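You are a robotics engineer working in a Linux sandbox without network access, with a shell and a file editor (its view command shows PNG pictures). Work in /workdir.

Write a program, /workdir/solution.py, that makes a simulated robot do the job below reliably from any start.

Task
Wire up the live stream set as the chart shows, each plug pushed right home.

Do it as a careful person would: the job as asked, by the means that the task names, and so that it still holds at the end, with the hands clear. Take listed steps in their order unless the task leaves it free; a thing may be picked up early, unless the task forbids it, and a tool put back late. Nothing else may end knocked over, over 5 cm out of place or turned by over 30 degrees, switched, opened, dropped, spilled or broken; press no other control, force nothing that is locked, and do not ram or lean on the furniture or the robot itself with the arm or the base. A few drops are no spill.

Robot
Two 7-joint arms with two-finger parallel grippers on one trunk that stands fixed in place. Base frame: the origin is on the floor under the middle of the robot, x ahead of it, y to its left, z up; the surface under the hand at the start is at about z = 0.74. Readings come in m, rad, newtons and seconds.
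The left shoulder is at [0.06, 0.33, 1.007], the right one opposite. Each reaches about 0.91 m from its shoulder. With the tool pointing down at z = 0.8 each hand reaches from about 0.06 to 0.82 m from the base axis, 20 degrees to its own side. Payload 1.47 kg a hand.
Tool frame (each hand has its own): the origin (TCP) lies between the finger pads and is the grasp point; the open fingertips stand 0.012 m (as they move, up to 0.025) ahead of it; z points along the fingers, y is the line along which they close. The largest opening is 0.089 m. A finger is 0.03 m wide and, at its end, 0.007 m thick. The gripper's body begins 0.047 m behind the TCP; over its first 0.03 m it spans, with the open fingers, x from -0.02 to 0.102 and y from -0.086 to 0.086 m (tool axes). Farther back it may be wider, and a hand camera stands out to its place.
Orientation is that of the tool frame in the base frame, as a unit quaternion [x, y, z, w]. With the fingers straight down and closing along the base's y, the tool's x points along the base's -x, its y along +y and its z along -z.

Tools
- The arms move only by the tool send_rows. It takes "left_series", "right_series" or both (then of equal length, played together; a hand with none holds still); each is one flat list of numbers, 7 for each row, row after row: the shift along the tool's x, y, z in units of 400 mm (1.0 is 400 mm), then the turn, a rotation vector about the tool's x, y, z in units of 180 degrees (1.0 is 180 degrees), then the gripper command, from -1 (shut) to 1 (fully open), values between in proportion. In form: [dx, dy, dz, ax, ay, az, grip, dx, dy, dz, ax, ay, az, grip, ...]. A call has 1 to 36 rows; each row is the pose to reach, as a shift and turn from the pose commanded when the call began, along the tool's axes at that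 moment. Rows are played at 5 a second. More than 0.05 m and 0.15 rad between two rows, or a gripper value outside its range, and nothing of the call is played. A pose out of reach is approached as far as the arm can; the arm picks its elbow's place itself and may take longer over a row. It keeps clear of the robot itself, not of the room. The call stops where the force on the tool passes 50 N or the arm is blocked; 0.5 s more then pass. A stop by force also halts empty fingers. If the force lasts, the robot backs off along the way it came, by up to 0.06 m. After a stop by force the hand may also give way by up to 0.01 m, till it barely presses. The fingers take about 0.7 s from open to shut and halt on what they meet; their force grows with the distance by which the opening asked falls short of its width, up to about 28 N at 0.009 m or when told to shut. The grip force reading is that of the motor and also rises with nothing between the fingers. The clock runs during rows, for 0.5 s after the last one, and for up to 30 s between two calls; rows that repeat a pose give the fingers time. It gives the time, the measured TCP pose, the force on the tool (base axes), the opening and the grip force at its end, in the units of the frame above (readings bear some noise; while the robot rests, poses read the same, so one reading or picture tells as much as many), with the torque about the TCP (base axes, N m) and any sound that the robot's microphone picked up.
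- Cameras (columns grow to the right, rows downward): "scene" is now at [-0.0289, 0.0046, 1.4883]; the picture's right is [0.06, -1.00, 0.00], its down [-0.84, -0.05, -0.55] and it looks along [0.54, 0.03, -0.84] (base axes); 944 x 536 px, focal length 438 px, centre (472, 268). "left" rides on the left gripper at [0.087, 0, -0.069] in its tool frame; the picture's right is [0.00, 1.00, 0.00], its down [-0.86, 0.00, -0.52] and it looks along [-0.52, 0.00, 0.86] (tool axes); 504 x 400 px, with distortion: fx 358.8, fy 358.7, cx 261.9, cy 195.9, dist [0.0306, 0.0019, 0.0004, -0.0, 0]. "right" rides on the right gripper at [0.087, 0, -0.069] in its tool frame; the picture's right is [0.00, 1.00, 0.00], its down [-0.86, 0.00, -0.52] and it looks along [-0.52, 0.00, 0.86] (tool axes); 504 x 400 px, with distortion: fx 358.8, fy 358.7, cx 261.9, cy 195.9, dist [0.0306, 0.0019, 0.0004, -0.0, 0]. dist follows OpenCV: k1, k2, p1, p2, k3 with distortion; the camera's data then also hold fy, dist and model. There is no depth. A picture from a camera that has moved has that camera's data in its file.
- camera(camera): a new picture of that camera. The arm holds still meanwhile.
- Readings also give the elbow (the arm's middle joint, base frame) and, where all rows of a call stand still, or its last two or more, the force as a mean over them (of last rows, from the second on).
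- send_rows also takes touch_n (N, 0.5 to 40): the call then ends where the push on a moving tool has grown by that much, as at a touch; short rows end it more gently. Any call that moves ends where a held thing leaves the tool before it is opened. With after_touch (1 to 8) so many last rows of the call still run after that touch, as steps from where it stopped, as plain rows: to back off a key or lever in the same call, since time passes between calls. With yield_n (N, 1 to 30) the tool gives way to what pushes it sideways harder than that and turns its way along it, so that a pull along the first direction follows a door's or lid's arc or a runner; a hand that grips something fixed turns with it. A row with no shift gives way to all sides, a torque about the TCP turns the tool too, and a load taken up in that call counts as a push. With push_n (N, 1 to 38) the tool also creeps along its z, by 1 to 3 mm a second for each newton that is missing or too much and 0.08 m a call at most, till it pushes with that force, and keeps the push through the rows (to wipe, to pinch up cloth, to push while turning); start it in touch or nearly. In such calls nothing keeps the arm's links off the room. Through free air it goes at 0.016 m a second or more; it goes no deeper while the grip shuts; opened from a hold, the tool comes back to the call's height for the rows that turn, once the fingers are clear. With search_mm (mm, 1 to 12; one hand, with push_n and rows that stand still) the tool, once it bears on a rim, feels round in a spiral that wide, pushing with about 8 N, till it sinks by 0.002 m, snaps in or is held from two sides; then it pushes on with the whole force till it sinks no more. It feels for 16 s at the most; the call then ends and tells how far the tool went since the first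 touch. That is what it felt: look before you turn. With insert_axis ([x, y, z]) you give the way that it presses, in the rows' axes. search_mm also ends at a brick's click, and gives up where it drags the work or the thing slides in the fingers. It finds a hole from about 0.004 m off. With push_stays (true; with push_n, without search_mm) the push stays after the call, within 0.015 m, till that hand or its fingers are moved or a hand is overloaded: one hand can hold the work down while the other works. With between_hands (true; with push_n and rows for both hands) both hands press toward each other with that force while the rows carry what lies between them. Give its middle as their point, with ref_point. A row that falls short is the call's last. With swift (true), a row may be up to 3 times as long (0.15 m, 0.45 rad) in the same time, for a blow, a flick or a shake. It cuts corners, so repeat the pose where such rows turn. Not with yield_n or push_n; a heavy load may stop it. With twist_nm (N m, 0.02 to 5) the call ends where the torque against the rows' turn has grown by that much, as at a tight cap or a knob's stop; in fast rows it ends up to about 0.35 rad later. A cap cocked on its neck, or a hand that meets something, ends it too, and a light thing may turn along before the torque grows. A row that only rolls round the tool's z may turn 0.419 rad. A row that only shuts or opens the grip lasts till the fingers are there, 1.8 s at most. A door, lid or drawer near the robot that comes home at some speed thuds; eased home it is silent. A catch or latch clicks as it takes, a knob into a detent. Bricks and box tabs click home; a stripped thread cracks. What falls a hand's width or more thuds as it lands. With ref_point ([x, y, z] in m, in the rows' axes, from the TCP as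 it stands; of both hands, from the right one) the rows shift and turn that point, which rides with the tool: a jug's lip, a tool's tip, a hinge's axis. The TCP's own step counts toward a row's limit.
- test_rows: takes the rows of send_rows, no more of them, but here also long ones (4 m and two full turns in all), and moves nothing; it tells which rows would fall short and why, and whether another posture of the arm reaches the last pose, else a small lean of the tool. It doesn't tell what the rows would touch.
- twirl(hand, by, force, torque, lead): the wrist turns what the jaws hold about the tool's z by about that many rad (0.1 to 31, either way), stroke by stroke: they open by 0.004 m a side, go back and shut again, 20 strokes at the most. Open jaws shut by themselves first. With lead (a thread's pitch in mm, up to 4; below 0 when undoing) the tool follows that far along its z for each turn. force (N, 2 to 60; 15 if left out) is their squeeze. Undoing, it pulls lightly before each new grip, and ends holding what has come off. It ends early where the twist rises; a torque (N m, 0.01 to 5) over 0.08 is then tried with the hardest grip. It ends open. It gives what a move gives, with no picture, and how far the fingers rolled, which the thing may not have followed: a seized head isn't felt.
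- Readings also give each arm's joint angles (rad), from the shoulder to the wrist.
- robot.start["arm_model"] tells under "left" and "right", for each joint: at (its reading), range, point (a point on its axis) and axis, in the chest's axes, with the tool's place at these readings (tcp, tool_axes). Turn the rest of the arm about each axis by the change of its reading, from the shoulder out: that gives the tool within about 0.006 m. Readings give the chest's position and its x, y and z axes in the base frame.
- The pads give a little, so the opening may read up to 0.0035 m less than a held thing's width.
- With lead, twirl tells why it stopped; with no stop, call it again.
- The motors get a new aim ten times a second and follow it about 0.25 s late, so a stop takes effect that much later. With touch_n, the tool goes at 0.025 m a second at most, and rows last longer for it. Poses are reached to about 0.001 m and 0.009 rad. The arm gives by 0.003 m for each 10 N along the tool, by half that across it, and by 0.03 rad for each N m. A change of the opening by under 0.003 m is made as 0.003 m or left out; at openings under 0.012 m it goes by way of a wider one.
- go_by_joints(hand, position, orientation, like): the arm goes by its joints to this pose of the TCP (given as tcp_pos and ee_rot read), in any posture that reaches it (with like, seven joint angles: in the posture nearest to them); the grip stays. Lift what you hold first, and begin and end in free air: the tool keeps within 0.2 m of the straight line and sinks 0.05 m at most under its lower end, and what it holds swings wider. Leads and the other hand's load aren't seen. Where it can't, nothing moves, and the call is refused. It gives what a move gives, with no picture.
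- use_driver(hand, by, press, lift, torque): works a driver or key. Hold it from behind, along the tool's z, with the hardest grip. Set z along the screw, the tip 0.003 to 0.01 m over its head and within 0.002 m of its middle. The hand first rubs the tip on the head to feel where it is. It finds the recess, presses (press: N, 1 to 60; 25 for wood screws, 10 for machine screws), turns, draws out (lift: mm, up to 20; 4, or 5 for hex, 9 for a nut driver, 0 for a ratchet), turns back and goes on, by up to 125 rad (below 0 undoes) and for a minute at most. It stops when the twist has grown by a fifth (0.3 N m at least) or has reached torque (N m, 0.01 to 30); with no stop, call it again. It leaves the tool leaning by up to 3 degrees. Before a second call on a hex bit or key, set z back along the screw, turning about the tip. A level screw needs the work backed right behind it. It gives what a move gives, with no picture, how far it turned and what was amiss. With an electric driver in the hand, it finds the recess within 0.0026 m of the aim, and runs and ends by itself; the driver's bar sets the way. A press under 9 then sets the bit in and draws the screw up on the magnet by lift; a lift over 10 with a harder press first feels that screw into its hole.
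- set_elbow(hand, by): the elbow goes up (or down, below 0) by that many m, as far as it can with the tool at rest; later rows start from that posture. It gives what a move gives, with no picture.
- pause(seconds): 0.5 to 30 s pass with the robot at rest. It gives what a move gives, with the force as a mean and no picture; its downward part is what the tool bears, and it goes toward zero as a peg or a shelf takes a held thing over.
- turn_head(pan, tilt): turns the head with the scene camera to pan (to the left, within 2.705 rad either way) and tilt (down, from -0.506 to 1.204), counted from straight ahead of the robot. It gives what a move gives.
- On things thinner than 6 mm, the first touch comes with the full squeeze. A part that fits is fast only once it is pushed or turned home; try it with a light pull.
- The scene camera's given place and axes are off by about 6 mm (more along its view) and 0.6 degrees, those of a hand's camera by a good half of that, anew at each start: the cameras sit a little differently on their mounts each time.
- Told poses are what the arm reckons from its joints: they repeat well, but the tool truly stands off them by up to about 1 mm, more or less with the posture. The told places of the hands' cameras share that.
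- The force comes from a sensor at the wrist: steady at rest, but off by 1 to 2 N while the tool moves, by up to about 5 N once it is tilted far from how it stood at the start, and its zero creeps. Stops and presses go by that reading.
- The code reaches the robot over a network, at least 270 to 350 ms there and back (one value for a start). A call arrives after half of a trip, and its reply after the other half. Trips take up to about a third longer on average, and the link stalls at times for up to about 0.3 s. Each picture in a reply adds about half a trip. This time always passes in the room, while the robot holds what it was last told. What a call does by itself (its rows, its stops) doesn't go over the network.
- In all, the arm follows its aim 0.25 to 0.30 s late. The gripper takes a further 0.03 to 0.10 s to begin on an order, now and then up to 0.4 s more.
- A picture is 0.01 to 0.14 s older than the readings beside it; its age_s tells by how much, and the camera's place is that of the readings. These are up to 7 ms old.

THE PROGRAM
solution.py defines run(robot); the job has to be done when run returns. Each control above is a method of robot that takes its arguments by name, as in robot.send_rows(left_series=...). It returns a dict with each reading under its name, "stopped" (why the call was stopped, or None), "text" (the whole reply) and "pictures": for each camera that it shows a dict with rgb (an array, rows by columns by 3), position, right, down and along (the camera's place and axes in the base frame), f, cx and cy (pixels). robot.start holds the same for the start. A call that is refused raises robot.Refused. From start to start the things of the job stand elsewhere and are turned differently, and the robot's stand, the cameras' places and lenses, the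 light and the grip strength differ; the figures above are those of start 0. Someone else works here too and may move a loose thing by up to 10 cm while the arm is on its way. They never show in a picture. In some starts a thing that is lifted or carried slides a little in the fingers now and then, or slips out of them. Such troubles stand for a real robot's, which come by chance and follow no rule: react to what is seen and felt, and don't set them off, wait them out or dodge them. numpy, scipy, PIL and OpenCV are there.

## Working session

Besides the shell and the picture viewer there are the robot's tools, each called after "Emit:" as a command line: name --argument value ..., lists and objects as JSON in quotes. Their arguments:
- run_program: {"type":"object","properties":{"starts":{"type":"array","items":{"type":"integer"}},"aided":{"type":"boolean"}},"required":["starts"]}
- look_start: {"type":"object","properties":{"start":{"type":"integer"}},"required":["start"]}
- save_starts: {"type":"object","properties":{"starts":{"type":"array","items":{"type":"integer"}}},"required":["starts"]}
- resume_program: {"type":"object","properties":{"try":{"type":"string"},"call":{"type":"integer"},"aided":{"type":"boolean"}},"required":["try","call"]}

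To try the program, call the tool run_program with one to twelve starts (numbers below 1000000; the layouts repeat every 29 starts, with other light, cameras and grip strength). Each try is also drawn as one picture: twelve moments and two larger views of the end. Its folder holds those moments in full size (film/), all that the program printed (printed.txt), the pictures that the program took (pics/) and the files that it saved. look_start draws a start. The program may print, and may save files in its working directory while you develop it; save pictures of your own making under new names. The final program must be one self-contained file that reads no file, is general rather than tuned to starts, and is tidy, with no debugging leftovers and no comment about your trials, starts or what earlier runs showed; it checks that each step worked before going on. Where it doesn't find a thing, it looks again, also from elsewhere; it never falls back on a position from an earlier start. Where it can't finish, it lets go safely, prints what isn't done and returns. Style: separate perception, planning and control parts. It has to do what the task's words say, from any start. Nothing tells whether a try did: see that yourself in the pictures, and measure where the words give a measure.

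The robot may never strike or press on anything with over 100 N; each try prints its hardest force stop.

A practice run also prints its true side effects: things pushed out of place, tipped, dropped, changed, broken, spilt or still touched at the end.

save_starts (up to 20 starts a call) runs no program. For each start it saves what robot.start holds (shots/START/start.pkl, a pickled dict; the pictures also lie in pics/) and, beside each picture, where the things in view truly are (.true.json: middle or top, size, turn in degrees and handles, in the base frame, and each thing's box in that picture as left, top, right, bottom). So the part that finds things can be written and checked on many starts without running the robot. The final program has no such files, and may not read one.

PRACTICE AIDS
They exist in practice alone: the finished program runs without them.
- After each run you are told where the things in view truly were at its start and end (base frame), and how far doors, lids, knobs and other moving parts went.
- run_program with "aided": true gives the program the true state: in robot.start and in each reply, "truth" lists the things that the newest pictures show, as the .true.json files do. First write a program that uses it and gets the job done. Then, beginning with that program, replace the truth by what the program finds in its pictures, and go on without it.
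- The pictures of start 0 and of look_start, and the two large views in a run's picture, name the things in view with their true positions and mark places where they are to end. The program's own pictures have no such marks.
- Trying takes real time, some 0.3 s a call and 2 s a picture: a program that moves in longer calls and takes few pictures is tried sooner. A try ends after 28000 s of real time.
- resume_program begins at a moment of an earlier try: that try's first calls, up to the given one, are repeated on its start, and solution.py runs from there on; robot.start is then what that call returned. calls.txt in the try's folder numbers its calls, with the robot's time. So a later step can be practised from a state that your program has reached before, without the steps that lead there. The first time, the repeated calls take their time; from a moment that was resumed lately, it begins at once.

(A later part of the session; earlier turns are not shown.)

View /workdir/v/a.png

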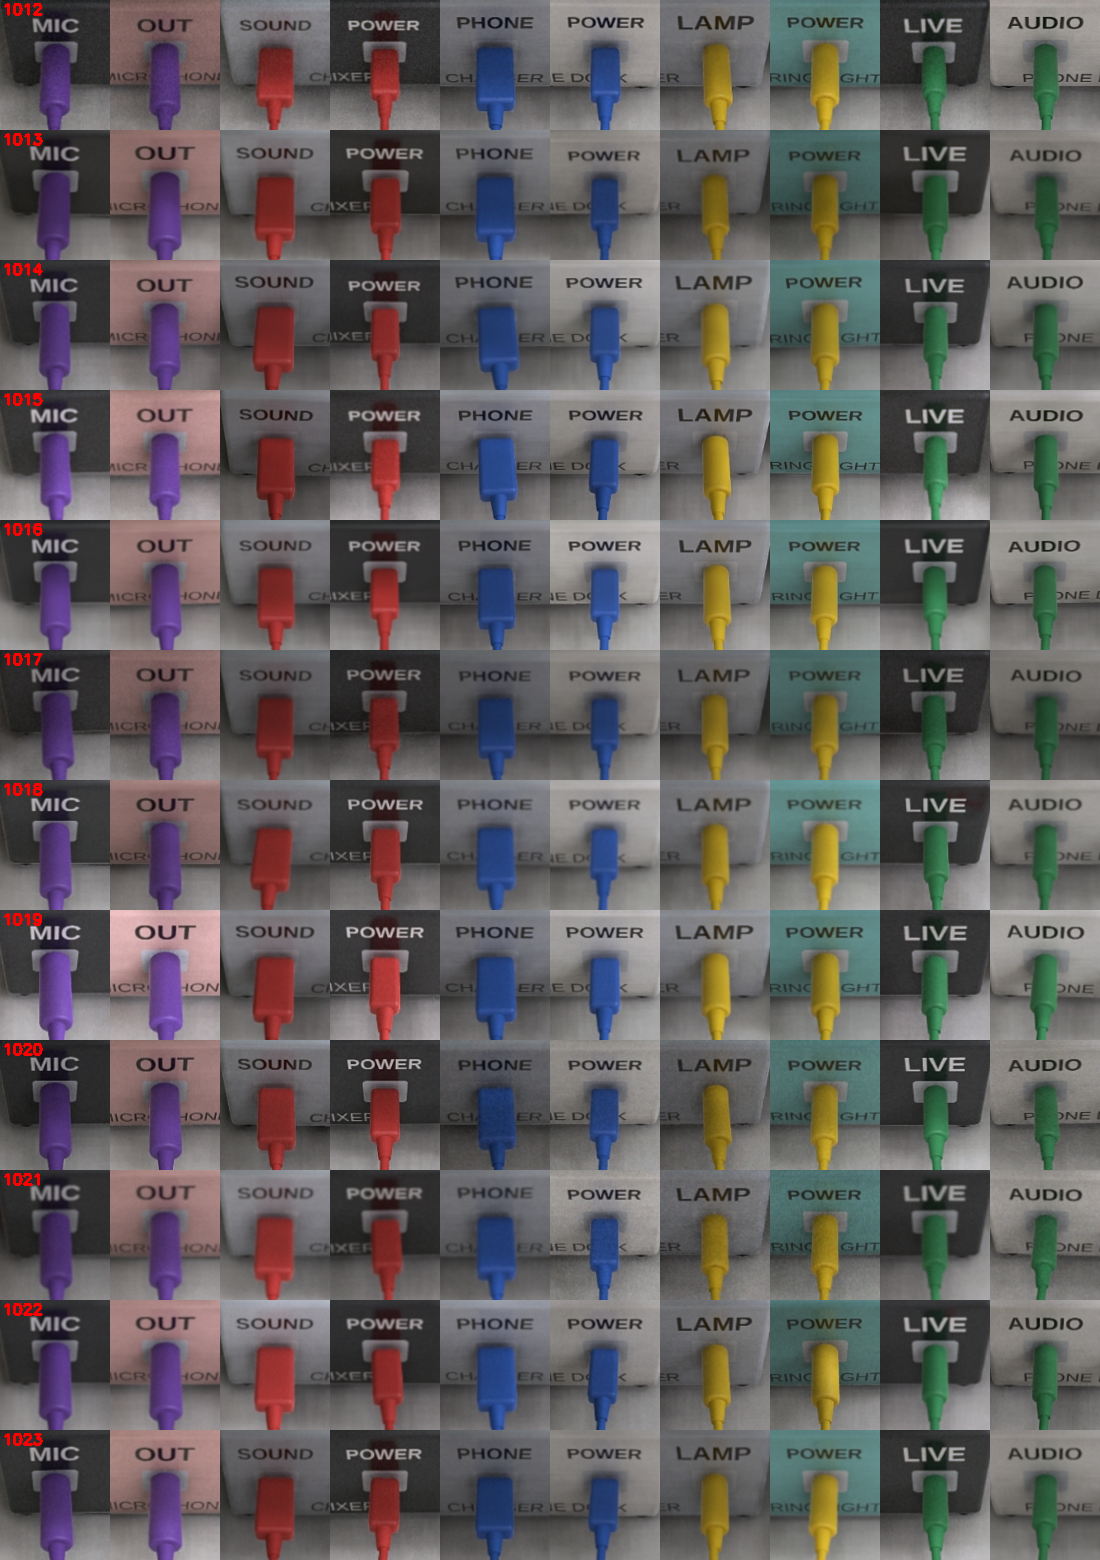

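View /workdir/v/b.png

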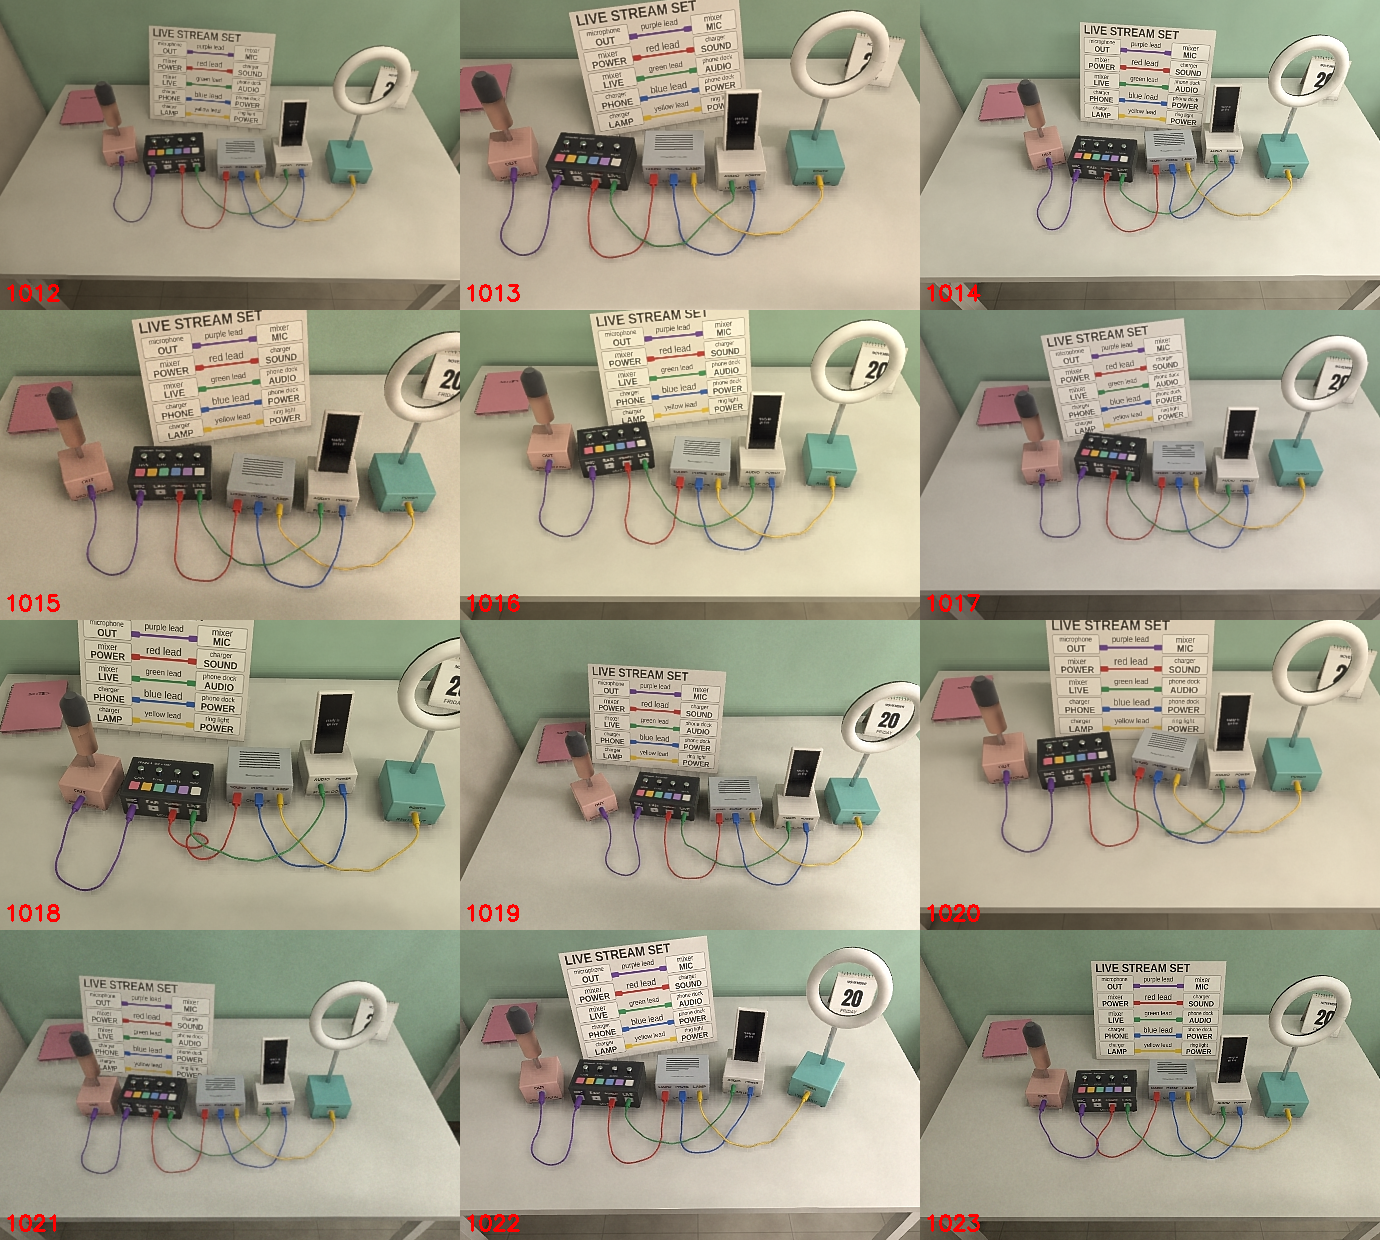

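Emit:
run_program --starts '[1024,1025,1026,1027,1028,1029,1030,1031,1032,1033,1034,1035]'

```text
start 1024: the program ran to its end; ended at 855 s after 387 calls; force stops 0; side effects: none; picture: runs/046_start1024/film.png
truly, at the start (base frame, m): purple lead middle [0.37, 0.294, 0.744]; purple plug middle [0.494, 0.355, 0.747], turned -87.0 degrees; purple plug middle [0.5, 0.248, 0.747], turned -86.0 degrees; red lead middle [0.405, 0.216, 0.743]; red plug middle [0.497, 0.306, 0.745], turned -69.0 degrees; red plug middle [0.532, 0.205, 0.745], turned -73.0 degrees; green lead middle [0.392, 0.112, 0.744]; green plug middle [0.52, 0.135, 0.746], turned -102.0 degrees; green plug middle [0.495, 0.032, 0.746], turned -105.0 degrees; blue lead middle [0.432, -0.136, 0.743]; blue plug middle [0.56, -0.128, 0.745], turned -111.0 degrees; blue plug middle [0.521, -0.229, 0.745], turned -111.0 degrees; yellow lead middle [0.302, -0.283, 0.742]; yellow plug middle [0.427, -0.256, 0.746], turned -103.0 degrees; yellow plug middle [0.404, -0.36, 0.746], turned -103.0 degrees; charger middle [0.657, -0.013, 0.773], turned -95.0 degrees
truly, at the end (base frame, m): purple lead middle [0.504, 0.29, 0.757]; purple plug middle [0.623, 0.374, 0.774], turned -92.0 degrees; purple plug middle [0.621, 0.259, 0.774], turned -96.0 degrees; red lead middle [0.495, 0.146, 0.756]; red plug middle [0.604, 0.174, 0.774], turned -99.0 degrees; red plug middle [0.586, 0.038, 0.774], turned -96.0 degrees; green lead middle [0.548, -0.015, 0.767]; green plug middle [0.603, 0.128, 0.774], turned -95.0 degrees; green plug middle [0.684, -0.139, 0.774], turned -91.0 degrees; blue lead middle [0.527, -0.117, 0.755]; blue plug middle [0.582, -0.01, 0.774], turned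 -90.0 degrees; blue plug middle [0.679, -0.186, 0.773], turned -94.0 degrees; yellow lead middle [0.487, -0.197, 0.755]; yellow plug middle [0.58, -0.055, 0.774], turned -93.0 degrees; yellow plug middle [0.575, -0.344, 0.774], turned -91.0 degrees; ring light middle [0.655, -0.345, 0.929], turned -90.0 degrees
Taking it up anew: the plug has slid in the fingers

start 1025: the program ran to its end; ended at 852 s after 397 calls; force stops 0; side effects: none; picture: runs/046_start1025/film.png
truly, at the start (base frame, m): purple lead middle [0.459, 0.158, 0.743]; purple plug middle [0.581, 0.224, 0.747], turned -85.0 degrees; purple plug middle [0.59, 0.116, 0.747], turned -85.0 degrees; red lead middle [0.399, 0.11, 0.744]; red plug middle [0.517, 0.16, 0.745], turned -92.0 degrees; red plug middle [0.513, 0.052, 0.745], turned -92.0 degrees; green lead middle [0.496, -0.108, 0.745]; green plug middle [0.557, 0.001, 0.746], turned -56.0 degrees; green plug middle [0.618, -0.088, 0.746], turned -56.0 degrees; blue lead middle [0.339, -0.07, 0.741]; blue plug middle [0.465, -0.046, 0.745], turned -104.0 degrees; blue plug middle [0.439, -0.15, 0.745], turned -104.0 degrees; yellow lead middle [0.367, -0.279, 0.743]; yellow plug middle [0.475, -0.209, 0.746], turned -82.0 degrees; yellow plug middle [0.491, -0.315, 0.746], turned -81.0 degrees; phone dock middle [0.724, -0.233, 0.844], turned -88.0 degrees
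truly, at the end (base frame, m): purple lead middle [0.536, 0.258, 0.756]; purple plug middle [0.668, 0.319, 0.774], turned -80.0 degrees; purple plug middle [0.655, 0.203, 0.774], turned -96.0 degrees; red lead middle [0.541, 0.038, 0.756]; red plug middle [0.638, 0.116, 0.774], turned -94.0 degrees; red plug middle [0.668, -0.022, 0.774], turned -86.0 degrees; green lead middle [0.557, -0.072, 0.755]; green plug middle [0.637, 0.072, 0.774], turned -95.0 degrees; green plug middle [0.654, -0.213, 0.774], turned -88.0 degrees; blue lead middle [0.553, -0.167, 0.757]; blue plug middle [0.672, -0.068, 0.775], turned -85.0 degrees; blue plug middle [0.652, -0.261, 0.774], turned -88.0 degrees; yellow lead middle [0.562, -0.255, 0.756]; yellow plug middle [0.677, -0.115, 0.774], turned -84.0 degrees; yellow plug middle [0.624, -0.405, 0.775], turned -88.0 degrees; ring light middle [0.704, -0.401, 0.929], turned -87.0 degrees
Taking it up anew: the plug had to be laid out first

start 1026: the program ran to its end; ended at 923 s after 417 calls; force stops 0; side effects: none; picture: runs/046_start1026/film.png
truly, at the start (base frame, m): purple lead middle [0.403, 0.353, 0.743]; purple plug middle [0.51, 0.441, 0.747], turned -74.0 degrees; purple plug middle [0.541, 0.337, 0.747], turned -74.0 degrees; red lead middle [0.437, 0.217, 0.742]; red plug middle [0.552, 0.255, 0.745], turned -90.0 degrees; red plug middle [0.552, 0.147, 0.745], turned -90.0 degrees; green lead middle [0.372, 0.058, 0.743]; green plug middle [0.459, 0.145, 0.746], turned -80.0 degrees; green plug middle [0.509, 0.045, 0.746], turned -68.0 degrees; blue lead middle [0.357, 0.029, 0.743]; blue plug middle [0.471, 0.095, 0.745], turned -82.0 degrees; blue plug middle [0.474, -0.008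, 0.745], turned -82.0 degrees; yellow lead middle [0.308, -0.213, 0.742]; yellow plug middle [0.418, -0.146, 0.746], turned -83.0 degrees; yellow plug middle [0.43, -0.252, 0.746], turned -83.0 degrees; ring light middle [0.641, -0.259, 0.929], turned -100.0 degrees
truly, at the end (base frame, m): purple lead middle [0.479, 0.393, 0.756]; purple plug middle [0.609, 0.464, 0.774], turned -80.0 degrees; purple plug middle [0.598, 0.345, 0.774], turned -81.0 degrees; red lead middle [0.485, 0.202, 0.755]; red plug middle [0.603, 0.256, 0.773], turned -81.0 degrees; red plug middle [0.594, 0.13, 0.773], turned -87.0 degrees; green lead middle [0.541, 0.068, 0.765]; green plug middle [0.614, 0.214, 0.774], turned -81.0 degrees; green plug middle [0.669, -0.049, 0.774], turned -88.0 degrees; blue lead middle [0.525, -0.026, 0.756]; blue plug middle [0.596, 0.083, 0.774], turned -87.0 degrees; blue plug middle [0.667, -0.096, 0.774], turned -90.0 degrees; yellow lead middle [0.487, -0.095, 0.755]; yellow plug middle [0.6, 0.037, 0.774], turned -86.0 degrees; yellow plug middle [0.563, -0.246, 0.774], turned -100.0 degrees; microphone middle [0.672, 0.474, 0.863], turned -81.0 degrees
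Taking it up anew: the plug had to be laid out first
Taking it up anew: the plug had to be laid out first

start 1027: the program ran to its end; ended at 822 s after 376 calls; force stops 0; side effects: none; picture: runs/046_start1027/film.png
truly, at the start (base frame, m): purple lead middle [0.476, 0.418, 0.743]; purple plug middle [0.595, 0.487, 0.747], turned -83.0 degrees; purple plug middle [0.609, 0.379, 0.747], turned -83.0 degrees; red lead middle [0.469, 0.257, 0.743]; red plug middle [0.593, 0.29, 0.745], turned -100.0 degrees; red plug middle [0.574, 0.183, 0.745], turned -100.0 degrees; green lead middle [0.409, 0.242, 0.742]; green plug middle [0.56, 0.238, 0.746], turned -106.0 degrees; green plug middle [0.443, 0.109, 0.746], turned -142.0 degrees; blue lead middle [0.465, 0.104, 0.743]; blue plug middle [0.588, 0.121, 0.745], turned -110.0 degrees; blue plug middle [0.563, 0.016, 0.745], turned -109.0 degrees; yellow lead middle [0.389, -0.134, 0.741]; yellow plug middle [0.505, -0.077, 0.746], turned -88.0 degrees; yellow plug middle [0.508, -0.184, 0.746], turned -88.0 degrees; ring light middle [0.746, -0.254, 0.929], turned -97.0 degrees
truly, at the end (base frame, m): purple lead middle [0.566, 0.39, 0.756]; purple plug middle [0.682, 0.464, 0.774], turned -89.0 degrees; purple plug middle [0.697, 0.342, 0.774], turned -80.0 degrees; red lead middle [0.591, 0.191, 0.756]; red plug middle [0.705, 0.254, 0.773], turned -80.0 degrees; red plug middle [0.707, 0.13, 0.773], turned -101.0 degrees; green lead middle [0.599, 0.075, 0.757]; green plug middle [0.716, 0.211, 0.774], turned -79.0 degrees; green plug middle [0.678, -0.066, 0.774], turned -90.0 degrees; blue lead middle [0.58, -0.003, 0.754]; blue plug middle [0.696, 0.086, 0.774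], turned -103.0 degrees; blue plug middle [0.675, -0.113, 0.774], turned -91.0 degrees; yellow lead middle [0.586, -0.088, 0.761]; yellow plug middle [0.685, 0.042, 0.775], turned -105.0 degrees; yellow plug middle [0.667, -0.244, 0.774], turned -98.0 degrees
Taking it up anew: the plug had to be laid out first

start 1028: the program ran to its end; ended at 943 s after 419 calls; force stops 0; side effects: none; picture: runs/046_start1028/film.png
truly, at the start (base frame, m): purple lead middle [0.483, 0.246, 0.744]; purple plug middle [0.618, 0.272, 0.747], turned -102.0 degrees; purple plug middle [0.596, 0.167, 0.747], turned -102.0 degrees; red lead middle [0.504, 0.192, 0.743]; red plug middle [0.63, 0.212, 0.745], turned -106.0 degrees; red plug middle [0.6, 0.108, 0.745], turned -106.0 degrees; green lead middle [0.485, 0.035, 0.743]; green plug middle [0.613, 0.061, 0.746], turned -103.0 degrees; green plug middle [0.589, -0.044, 0.746], turned -103.0 degrees; blue lead middle [0.476, -0.175, 0.743]; blue plug middle [0.592, -0.121, 0.745], turned -90.0 degrees; blue plug middle [0.593, -0.229, 0.745], turned -90.0 degrees; yellow lead middle [0.48, -0.235, 0.743]; yellow plug middle [0.591, -0.171, 0.746], turned -85.0 degrees; yellow plug middle [0.601, -0.278, 0.746], turned -85.0 degrees
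truly, at the end (base frame, m): purple lead middle [0.57, 0.292, 0.756]; purple plug middle [0.682, 0.366, 0.774], turned -74.0 degrees; purple plug middle [0.705, 0.259, 0.774], turned -87.0 degrees; red lead middle [0.569, 0.117, 0.754]; red plug middle [0.701, 0.171, 0.773], turned -87.0 degrees; red plug middle [0.661, 0.035, 0.773], turned -97.0 degrees; green lead middle [0.6, -0.006, 0.762]; green plug middle [0.707, 0.127, 0.774], turned -88.0 degrees; green plug middle [0.69, -0.149, 0.774], turned -93.0 degrees; blue lead middle [0.562, -0.1, 0.755]; blue plug middle [0.657, -0.011, 0.774], turned -95.0 degrees; blue plug middle [0.684, -0.197, 0.774], turned -92.0 degrees; yellow lead middle [0.565, -0.194, 0.757]; yellow plug middle [0.653, -0.057, 0.774], turned -95.0 degrees; yellow plug middle [0.661, -0.343, 0.774], turned -99.0 degrees
Taking it up anew: the plug had to be laid out first
Taking it up anew: the plug had to be laid out first

start 1029: the program ran to its end; ended at 772 s after 369 calls; force stops 0; side effects: none; picture: runs/046_start1029/film.png
truly, at the start (base frame, m): purple lead middle [0.443, 0.246, 0.744]; purple plug middle [0.576, 0.306, 0.747], turned -87.0 degrees; purple plug middle [0.563, 0.2, 0.748], turned -82.0 degrees; red lead middle [0.461, 0.139, 0.743]; red plug middle [0.587, 0.15, 0.745], turned -109.0 degrees; red plug middle [0.552, 0.048, 0.745], turned -113.0 degrees; green lead middle [0.468, -0.045, 0.744]; green plug middle [0.605, -0.006, 0.746], turned -97.0 degrees; green plug middle [0.559, -0.148, 0.746], turned -116.0 degrees; blue lead middle [0.549, -0.155, 0.743]; blue plug middle [0.659, -0.096, 0.745], turned -94.0 degrees; blue plug middle [0.669, -0.207, 0.745],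 turned -88.0 degrees; yellow lead middle [0.461, -0.398, 0.743]; yellow plug middle [0.562, -0.318, 0.746], turned -77.0 degrees; yellow plug middle [0.587, -0.423, 0.746], turned -77.0 degrees; ring light middle [0.762, -0.404, 0.929], turned -91.0 degrees
truly, at the end (base frame, m): purple lead middle [0.599, 0.24, 0.757]; purple plug middle [0.75, 0.302, 0.774], turned -92.0 degrees; purple plug middle [0.691, 0.199, 0.774], turned -90.0 degrees; red lead middle [0.598, 0.09, 0.761]; red plug middle [0.682, 0.113, 0.774], turned -98.0 degrees; red plug middle [0.709, -0.02, 0.774], turned -93.0 degrees; green lead middle [0.604, -0.073, 0.759]; green plug middle [0.685, 0.067, 0.774], turned -90.0 degrees; green plug middle [0.72, -0.205, 0.774], turned -92.0 degrees; blue lead middle [0.602, -0.163, 0.754]; blue plug middle [0.709, -0.068, 0.774], turned -90.0 degrees; blue plug middle [0.714, -0.253, 0.773], turned -92.0 degrees; yellow lead middle [0.604, -0.253, 0.757]; yellow plug middle [0.709, -0.114, 0.774], turned -89.0 degrees; yellow plug middle [0.682, -0.403, 0.774], turned -91.0 degrees

start 1030: the program ran to its end; ended at 940 s after 441 calls; force stops 0; side effects: none; picture: runs/046_start1030/film.png
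truly, at the start (base frame, m): purple lead middle [0.47, 0.25, 0.743]; purple plug middle [0.573, 0.342, 0.747], turned -71.0 degrees; purple plug middle [0.608, 0.239, 0.747], turned -71.0 degrees; red lead middle [0.425, 0.085, 0.745]; red plug middle [0.553, 0.143, 0.745], turned -79.0 degrees; red plug middle [0.527, 0.038, 0.745], turned -82.0 degrees; green lead middle [0.493, 0.033, 0.744]; green plug middle [0.609, 0.097, 0.746], turned -84.0 degrees; green plug middle [0.616, -0.011, 0.746], turned -88.0 degrees; blue lead middle [0.431, -0.04, 0.743]; blue plug middle [0.556, -0.057, 0.746], turned -124.0 degrees; blue plug middle [0.501, -0.151, 0.745], turned -124.0 degrees; yellow lead middle [0.425, -0.396, 0.743]; yellow plug middle [0.521, -0.311, 0.746], turned -73.0 degrees; yellow plug middle [0.552, -0.414, 0.746], turned -73.0 degrees; phone dock middle [0.725, -0.227, 0.844], turned -101.0 degrees
truly, at the end (base frame, m): purple lead middle [0.566, 0.264, 0.756]; purple plug middle [0.674, 0.318, 0.774], turned -97.0 degrees; purple plug middle [0.707, 0.201, 0.774], turned -98.0 degrees; red lead middle [0.569, 0.055, 0.756]; red plug middle [0.686, 0.115, 0.774], turned -98.0 degrees; red plug middle [0.678, -0.017, 0.773], turned -92.0 degrees; green lead middle [0.572, -0.048, 0.758]; green plug middle [0.683, 0.071, 0.774], turned -98.0 degrees; green plug middle [0.661, -0.192, 0.774], turned -99.0 degrees; blue lead middle [0.554, -0.135, 0.755]; blue plug middle [0.677, -0.064, 0.774], turned -90.0 degrees; blue plug middle [0.649, -0.238, 0.774], turned -100.0 degrees; yellow lead middle [0.584, -0.251, 0.756]; yellow plug middle [0.678, -0.11, 0.774], turned -89.0 degrees; yellow plug middle [0.675, -0.395, 0.774], turned -90.0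 degrees
Taking it up anew: the plug had to be laid out first

start 1031: the program ran to its end; ended at 1262 s after 560 calls; force stops 0; side effects: none; picture: runs/046_start1031/film.png
truly, at the start (base frame, m): purple lead middle [0.479, 0.357, 0.744]; purple plug middle [0.617, 0.361, 0.747], turned -112.0 degrees; purple plug middle [0.578, 0.261, 0.747], turned -110.0 degrees; red lead middle [0.467, 0.245, 0.743]; red plug middle [0.568, 0.323, 0.745], turned -81.0 degrees; red plug middle [0.593, 0.208, 0.745], turned -82.0 degrees; green lead middle [0.455, 0.057, 0.743]; green plug middle [0.55, 0.147, 0.746], turned -71.0 degrees; green plug middle [0.585, 0.044, 0.746], turned -71.0 degrees; blue lead middle [0.516, -0.106, 0.743]; blue plug middle [0.603, -0.012, 0.745], turned -68.0 degrees; blue plug middle [0.644, -0.112, 0.745], turned -69.0 degrees; yellow lead middle [0.419, -0.152, 0.743]; yellow plug middle [0.49, -0.044, 0.746], turned -59.0 degrees; yellow plug middle [0.546, -0.138, 0.747], turned -58.0 degrees; microphone middle [0.729, 0.467, 0.863], turned -92.0 degrees
truly, at the end (base frame, m): purple lead middle [0.549, 0.409, 0.756]; purple plug middle [0.666, 0.469, 0.774], turned -92.0 degrees; purple plug middle [0.682, 0.358, 0.774], turned -85.0 degrees; red lead middle [0.564, 0.202, 0.755]; red plug middle [0.681, 0.27, 0.773], turned -86.0 degrees; red plug middle [0.674, 0.131, 0.774], turned -90.0 degrees; green lead middle [0.636, 0.064, 0.771]; green plug middle [0.718, -0.054, 0.774], turned -86.0 degrees; green plug middle [0.689, 0.226, 0.774], turned -85.0 degrees; blue lead middle [0.589, -0.024, 0.756]; blue plug middle [0.674, 0.084, 0.774], turned -89.0 degrees; blue plug middle [0.719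, -0.101, 0.774], turned -86.0 degrees; yellow lead middle [0.582, -0.099, 0.763]; yellow plug middle [0.67, -0.249, 0.774], turned -91.0 degrees; yellow plug middle [0.676, 0.038, 0.774], turned 91.0 degrees
Taking it up anew: the plug had to be laid out first
Taking it up anew: the plug had to be laid out first
Taking it up anew: the plug had to be laid out first
Taking it up anew: the plug had to be laid out first
Taking it up anew: the plug has slid in the fingers

start 1032: the program ran to its end; ended at 922 s after 430 calls; force stops 0; side effects: none; picture: runs/046_start1032/film.png
truly, at the start (base frame, m): purple lead middle [0.384, 0.348, 0.743]; purple plug middle [0.522, 0.344, 0.747], turned -114.0 degrees; purple plug middle [0.477, 0.246, 0.747], turned -114.0 degrees; red lead middle [0.366, 0.058, 0.743]; red plug middle [0.461, 0.144, 0.745], turned -73.0 degrees; red plug middle [0.493, 0.041, 0.745], turned -73.0 degrees; green lead middle [0.405, 0.006, 0.743]; green plug middle [0.506, 0.089, 0.746], turned -75.0 degrees; green plug middle [0.534, -0.016, 0.746], turned -75.0 degrees; blue lead middle [0.297, -0.186, 0.741]; blue plug middle [0.416, -0.13, 0.745], turned -89.0 degrees; blue plug middle [0.41, -0.234, 0.745], turned -85.0 degrees; yellow lead middle [0.286, -0.296, 0.742]; yellow plug middle [0.412, -0.283, 0.746], turned -108.0 degrees; yellow plug middle [0.382, -0.383, 0.746], turned -109.0 degrees; mixer middle [0.653, 0.132, 0.779], turned -90.0 degrees
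truly, at the end (base frame, m): purple lead middle [0.487, 0.255, 0.757]; purple plug middle [0.634, 0.308, 0.774], turned -75.0 degrees; purple plug middle [0.587, 0.197, 0.774], turned -89.0 degrees; red lead middle [0.471, 0.036, 0.755]; red plug middle [0.58, 0.108, 0.773], turned -88.0 degrees; red plug middle [0.587, -0.032, 0.773], turned -92.0 degrees; green lead middle [0.485, -0.075, 0.76]; green plug middle [0.585, 0.065, 0.774], turned -89.0 degrees; green plug middle [0.579, -0.214, 0.774], turned -90.0 degrees; blue lead middle [0.49, -0.158, 0.757]; blue plug middle [0.587, -0.079, 0.774], turned -89.0 degrees; blue plug middle [0.575, -0.261, 0.774], turned -93.0 degrees; yellow lead middle [0.486, -0.255, 0.76]; yellow plug middle [0.588, -0.125, 0.774], turned -89.0 degrees; yellow plug middle [0.575, -0.394, 0.774], turned -90.0 degrees; ring light middle [0.655, -0.395, 0.929], turned -90.0 degrees
Taking it up anew: the plug had to be laid out first

start 1033: the program ran to its end; ended at 781 s after 368 calls; force stops 0; side effects: none; picture: runs/046_start1033/film.png
truly, at the start (base frame, m): purple lead middle [0.412, 0.312, 0.744]; purple plug middle [0.541, 0.365, 0.747], turned -90.0 degrees; purple plug middle [0.537, 0.257, 0.747], turned -90.0 degrees; red lead middle [0.461, 0.272, 0.743]; red plug middle [0.581, 0.316, 0.745], turned -94.0 degrees; red plug middle [0.572, 0.208, 0.745], turned -94.0 degrees; green lead middle [0.444, 0.082, 0.743]; green plug middle [0.564, 0.135, 0.746], turned -91.0 degrees; green plug middle [0.563, 0.027, 0.746], turned -91.0 degrees; blue lead middle [0.43, -0.059, 0.743]; blue plug middle [0.551, -0.017, 0.745], turned -96.0 degrees; blue plug middle [0.54, -0.124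, 0.745], turned -96.0 degrees; yellow lead middle [0.352, -0.218, 0.742]; yellow plug middle [0.466, -0.159, 0.746], turned -87.0 degrees; yellow plug middle [0.471, -0.266, 0.746], turned -87.0 degrees; phone dock middle [0.686, -0.169, 0.844], turned -84.0 degrees
truly, at the end (base frame, m): purple lead middle [0.525, 0.245, 0.76]; purple plug middle [0.642, 0.336, 0.774], turned -72.0 degrees; purple plug middle [0.635, 0.245, 0.774], turned -91.0 degrees; red lead middle [0.506, 0.112, 0.756]; red plug middle [0.624, 0.158, 0.774], turned -95.0 degrees; red plug middle [0.608, 0.026, 0.774], turned -85.0 degrees; green lead middle [0.522, -0.018, 0.758]; green plug middle [0.627, 0.113, 0.774], turned -91.0 degrees; green plug middle [0.618, -0.148, 0.774], turned -85.0 degrees; blue lead middle [0.505, -0.117, 0.753]; blue plug middle [0.612, -0.021, 0.773], turned -82.0 degrees; blue plug middle [0.618, -0.196, 0.773], turned -87.0 degrees; yellow lead middle [0.523, -0.209, 0.758]; yellow plug middle [0.619, -0.066, 0.774], turned -83.0 degrees; yellow plug middle [0.617, -0.348, 0.774], turned -90.0 degrees; ring light middle [0.698, -0.348, 0.929], turned -90.0 degrees

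start 1034: the program ran to its end; ended at 1114 s after 478 calls; force stops 0; side effects: none; picture: runs/046_start1034/film.png
truly, at the start (base frame, m): purple lead middle [0.431, 0.273, 0.743]; purple plug middle [0.566, 0.298, 0.747], turned -102.0 degrees; purple plug middle [0.543, 0.193, 0.747], turned -102.0 degrees; red lead middle [0.503, 0.108, 0.743]; red plug middle [0.623, 0.155, 0.745], turned -93.0 degrees; red plug middle [0.616, 0.047, 0.745], turned -93.0 degrees; green lead middle [0.456, -0.031, 0.743]; green plug middle [0.539, 0.07, 0.746], turned -63.0 degrees; green plug middle [0.587, -0.027, 0.746], turned -64.0 degrees; blue lead middle [0.54, -0.25, 0.743]; blue plug middle [0.662, -0.21, 0.745], turned -97.0 degrees; blue plug middle [0.65, -0.318, 0.745], turned -97.0 degrees; yellow lead middle [0.406, -0.227, 0.743]; yellow plug middle [0.534, -0.226, 0.747], turned -115.0 degrees; yellow plug middle [0.49, -0.325, 0.746], turned -114.0 degrees; microphone middle [0.727, 0.302, 0.863], turned -92.0 degrees
truly, at the end (base frame, m): purple lead middle [0.559, 0.25, 0.756]; purple plug middle [0.665, 0.304, 0.774], turned -91.0 degrees; purple plug middle [0.702, 0.207, 0.774], turned -101.0 degrees; red lead middle [0.573, 0.063, 0.755]; red plug middle [0.677, 0.122, 0.774], turned -102.0 degrees; red plug middle [0.694, -0.012, 0.774], turned -97.0 degrees; green lead middle [0.607, -0.07, 0.761]; green plug middle [0.672, 0.078, 0.774], turned -101.0 degrees; green plug middle [0.723, -0.211, 0.774], turned -91.0 degrees; blue lead middle [0.596, -0.163, 0.755]; blue plug middle [0.688, -0.059, 0.773], turned -92.0 degrees; blue plug middle [0.719, -0.257, 0.773], turned -95.0 degrees; yellow lead middle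 [0.59, -0.244, 0.755]; yellow plug middle [0.684, -0.104, 0.774], turned -95.0 degrees; yellow plug middle [0.674, -0.395, 0.774], turned -91.0 degrees

start 1035: the program ran to its end; ended at 768 s after 360 calls; force stops 0; side effects: none; picture: runs/046_start1035/film.png
truly, at the start (base frame, m): purple lead middle [0.437, 0.294, 0.743]; purple plug middle [0.575, 0.3, 0.747], turned -111.0 degrees; purple plug middle [0.536, 0.199, 0.747], turned -111.0 degrees; red lead middle [0.445, -0.004, 0.743]; red plug middle [0.552, 0.066, 0.745], turned -81.0 degrees; red plug middle [0.569, -0.041, 0.745], turned -82.0 degrees; green lead middle [0.476, -0.053, 0.744]; green plug middle [0.592, 0.01, 0.746], turned -86.0 degrees; green plug middle [0.599, -0.099, 0.746], turned -86.0 degrees; blue lead middle [0.439, -0.218, 0.743]; blue plug middle [0.538, -0.138, 0.745], turned -76.0 degrees; blue plug middle [0.565, -0.242, 0.745], turned -76.0 degrees; yellow lead middle [0.352, -0.274, 0.742]; yellow plug middle [0.46, -0.204, 0.747], turned -82.0 degrees; yellow plug middle [0.475, -0.311, 0.746], turned -82.0 degrees; charger middle [0.711, -0.067, 0.773], turned -92.0 degrees
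truly, at the end (base frame, m): purple lead middle [0.51, 0.244, 0.756]; purple plug middle [0.637, 0.302, 0.774], turned -82.0 degrees; purple plug middle [0.633, 0.204, 0.774], turned -89.0 degrees; red lead middle [0.518, 0.049, 0.755]; red plug middle [0.627, 0.116, 0.774], turned -89.0 degrees; red plug middle [0.637, -0.019, 0.773], turned -92.0 degrees; green lead middle [0.585, -0.077, 0.758]; green plug middle [0.631, 0.072, 0.774], turned -89.0 degrees; green plug middle [0.725, -0.201, 0.774], turned -94.0 degrees; blue lead middle [0.571, -0.168, 0.758]; blue plug middle [0.636, -0.066, 0.774], turned -91.0 degrees; blue plug middle [0.718, -0.248, 0.773], turned -95.0 degrees; yellow lead middle [0.538, -0.25, 0.756]; yellow plug middle [0.636, -0.111, 0.774], turned -92.0 degrees; yellow plug middle [0.625, -0.395, 0.774], turned -91.0 degrees; ring light middle [0.705, -0.395, 0.929], turned -90.0 degrees
```

Emit:
save_starts --starts '[1024,1025,1026,1027,1028,1029,1030,1031,1032,1033,1034,1035]'

```text
shots/1024: start.pkl, pics/000_scene.true.json, pics/000_right.true.json, pics/000_left.true.json
shots/1025: start.pkl, pics/000_scene.true.json, pics/000_right.true.json, pics/000_left.true.json
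shots/1026: start.pkl, pics/000_scene.true.json, pics/000_right.true.json, pics/000_left.true.json
shots/1027: start.pkl, pics/000_scene.true.json, pics/000_right.true.json, pics/000_left.true.json
shots/1028: start.pkl, pics/000_scene.true.json, pics/000_right.true.json, pics/000_left.true.json
shots/1029: start.pkl, pics/000_scene.true.json, pics/000_right.true.json, pics/000_left.true.json
shots/1030: start.pkl, pics/000_scene.true.json, pics/000_right.true.json, pics/000_left.true.json
shots/1031: start.pkl, pics/000_scene.true.json, pics/000_right.true.json, pics/000_left.true.json
shots/1032: start.pkl, pics/000_scene.true.json, pics/000_right.true.json, pics/000_left.true.json
shots/1033: start.pkl, pics/000_scene.true.json, pics/000_right.true.json, pics/000_left.true.json
shots/1034: start.pkl, pics/000_scene.true.json, pics/000_right.true.json, pics/000_left.true.json
shots/1035: start.pkl, pics/000_scene.true.json, pics/000_right.true.json, pics/000_left.true.json
```

```bash
cd /workdir; python3 dev/chk.py 46; python3 - <<'EOF'
import cv2,glob,numpy as np,os
rows=[]
for d in sorted(glob.glob('runs/046_*')):
    fs=sorted(glob.glob(d+'/pics/*scene.png'),key=lambda f:int(os.path.basename(f).split('_')[0]))
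    im=np.ascontiguousarray(cv2.imread(fs[-1])[60:370,240:700]); cv2.putText(im,d[-4:],(4,300),0,0.7,(0,0,255),2); rows.append(im)
cv2.imwrite('v/b.png',np.vstack([np.hstack(rows[i:i+3]) for i in range(0,12,3)]))
EOF
cmp solution.py runs/046_start1035/solution.py && echo same; grep -nE "open\(|pickle|truth|imwrite|^\s*trace" solution.py; for p in "laid out" "slid" "slipped" "Not done" "Stopped"; do echo "$p: $(grep -l "$p" runs/04[46]_*/printed.txt | wc -l)"; done
```

```text
046_start1024 gaps [0.1, -0.0, -0.1, 0.3, 0.4, 0.8, 0.2, 0.1, 0.3, -0.3] moved {'mixe': (4, 0), 'micr': (2, 1), 'char': (3, 1), 'phon': (2, 1), 'ring': (1, 0)} []
046_start1025 gaps [0.1, -0.4, 0.1, 0.5, -0.2, 0.3, 0.1, 0.1, 1.2, -0.1] moved {'mixe': (2, 0), 'micr': (2, 1), 'char': (4, -1), 'phon': (3, 1), 'ring': (1, 0)} []
046_start1026 gaps [0.2, 0.0, 0.1, 1.0, -0.0, 0.1, 0.1, 0.0, 0.4, 0.2] moved {'mixe': (3, 0), 'micr': (2, 0), 'char': (4, 0), 'phon': (5, -2), 'ring': (1, 0)} []
046_start1027 gaps [0.2, -0.5, 0.6, 0.3, -0.2, 0.2, -0.1, 0.1, 0.6, -0.1] moved {'mixe': (3, 0), 'micr': (1, 1), 'char': (2, 0), 'phon': (1, 0), 'ring': (1, 0)} []
046_start1028 gaps [0.0, -0.5, -0.0, 0.3, -0.2, 0.0, -0.0, 0.0, 0.4, -0.1] moved {'mixe': (3, 0), 'micr': (2, 0), 'char': (3, 1), 'phon': (1, 0), 'ring': (1, 0)} []
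046_start1029 gaps [0.1, -0.3, 0.4, 1.0, 0.0, 0.2, 0.4, 0.1, 0.9, -0.1] moved {'mixe': (4, 0), 'micr': (1, 1), 'char': (13, -3), 'phon': (4, 1), 'ring': (0, 0)} []
046_start1030 gaps [0.1, -0.4, 0.1, 0.3, -0.1, 0.1, 0.2, -0.1, 0.5, -0.1] moved {'mixe': (2, 0), 'micr': (0, 0), 'char': (4, -1), 'phon': (3, 1), 'ring': (1, 0)} []
046_start1031 gaps [0.2, -0.4, -0.1, 1.2, -0.4, 0.1, 0.2, 0.2, 0.9, 0.7] moved {'mixe': (5, 0), 'micr': (1, 0), 'char': (2, 0), 'phon': (7, -2), 'ring': (0, 0)} []
046_start1032 gaps [0.3, -0.3, 0.0, 0.9, -0.0, 0.1, -0.0, -0.1, 0.5, 0.0] moved {'mixe': (5, 1), 'micr': (2, 0), 'char': (3, 1), 'phon': (3, -1), 'ring': (1, 0)} []
046_start1033 gaps [0.1, -0.4, -0.3, 1.2, 0.2, 0.4, 0.1, -0.0, 0.7, 0.1] moved {'mixe': (3, 1), 'micr': (1, 0), 'char': (2, 0), 'phon': (8, -2), 'ring': (0, 0)} []
046_start1034 gaps [0.1, -0.0, -0.3, 0.1, 0.3, 0.7, 0.3, 0.7, 0.5, -0.1] moved {'mixe': (3, 0), 'micr': (1, 0), 'char': (19, -7), 'phon': (3, -1), 'ring': (1, 0)} []
046_start1035 gaps [0.1, -0.1, -0.2, 0.2, -0.1, 0.7, -0.0, 0.2, 0.3, 0.8] moved {'mixe': (2, 0), 'micr': (2, 0), 'char': (2, 0), 'phon': (5, 0), 'ring': (0, 0)} []
same
863:            traced.append((view, points[clear], outward[clear],
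laid out: 14
slid: 2
slipped: 0
Not done: 0
Stopped: 0
```

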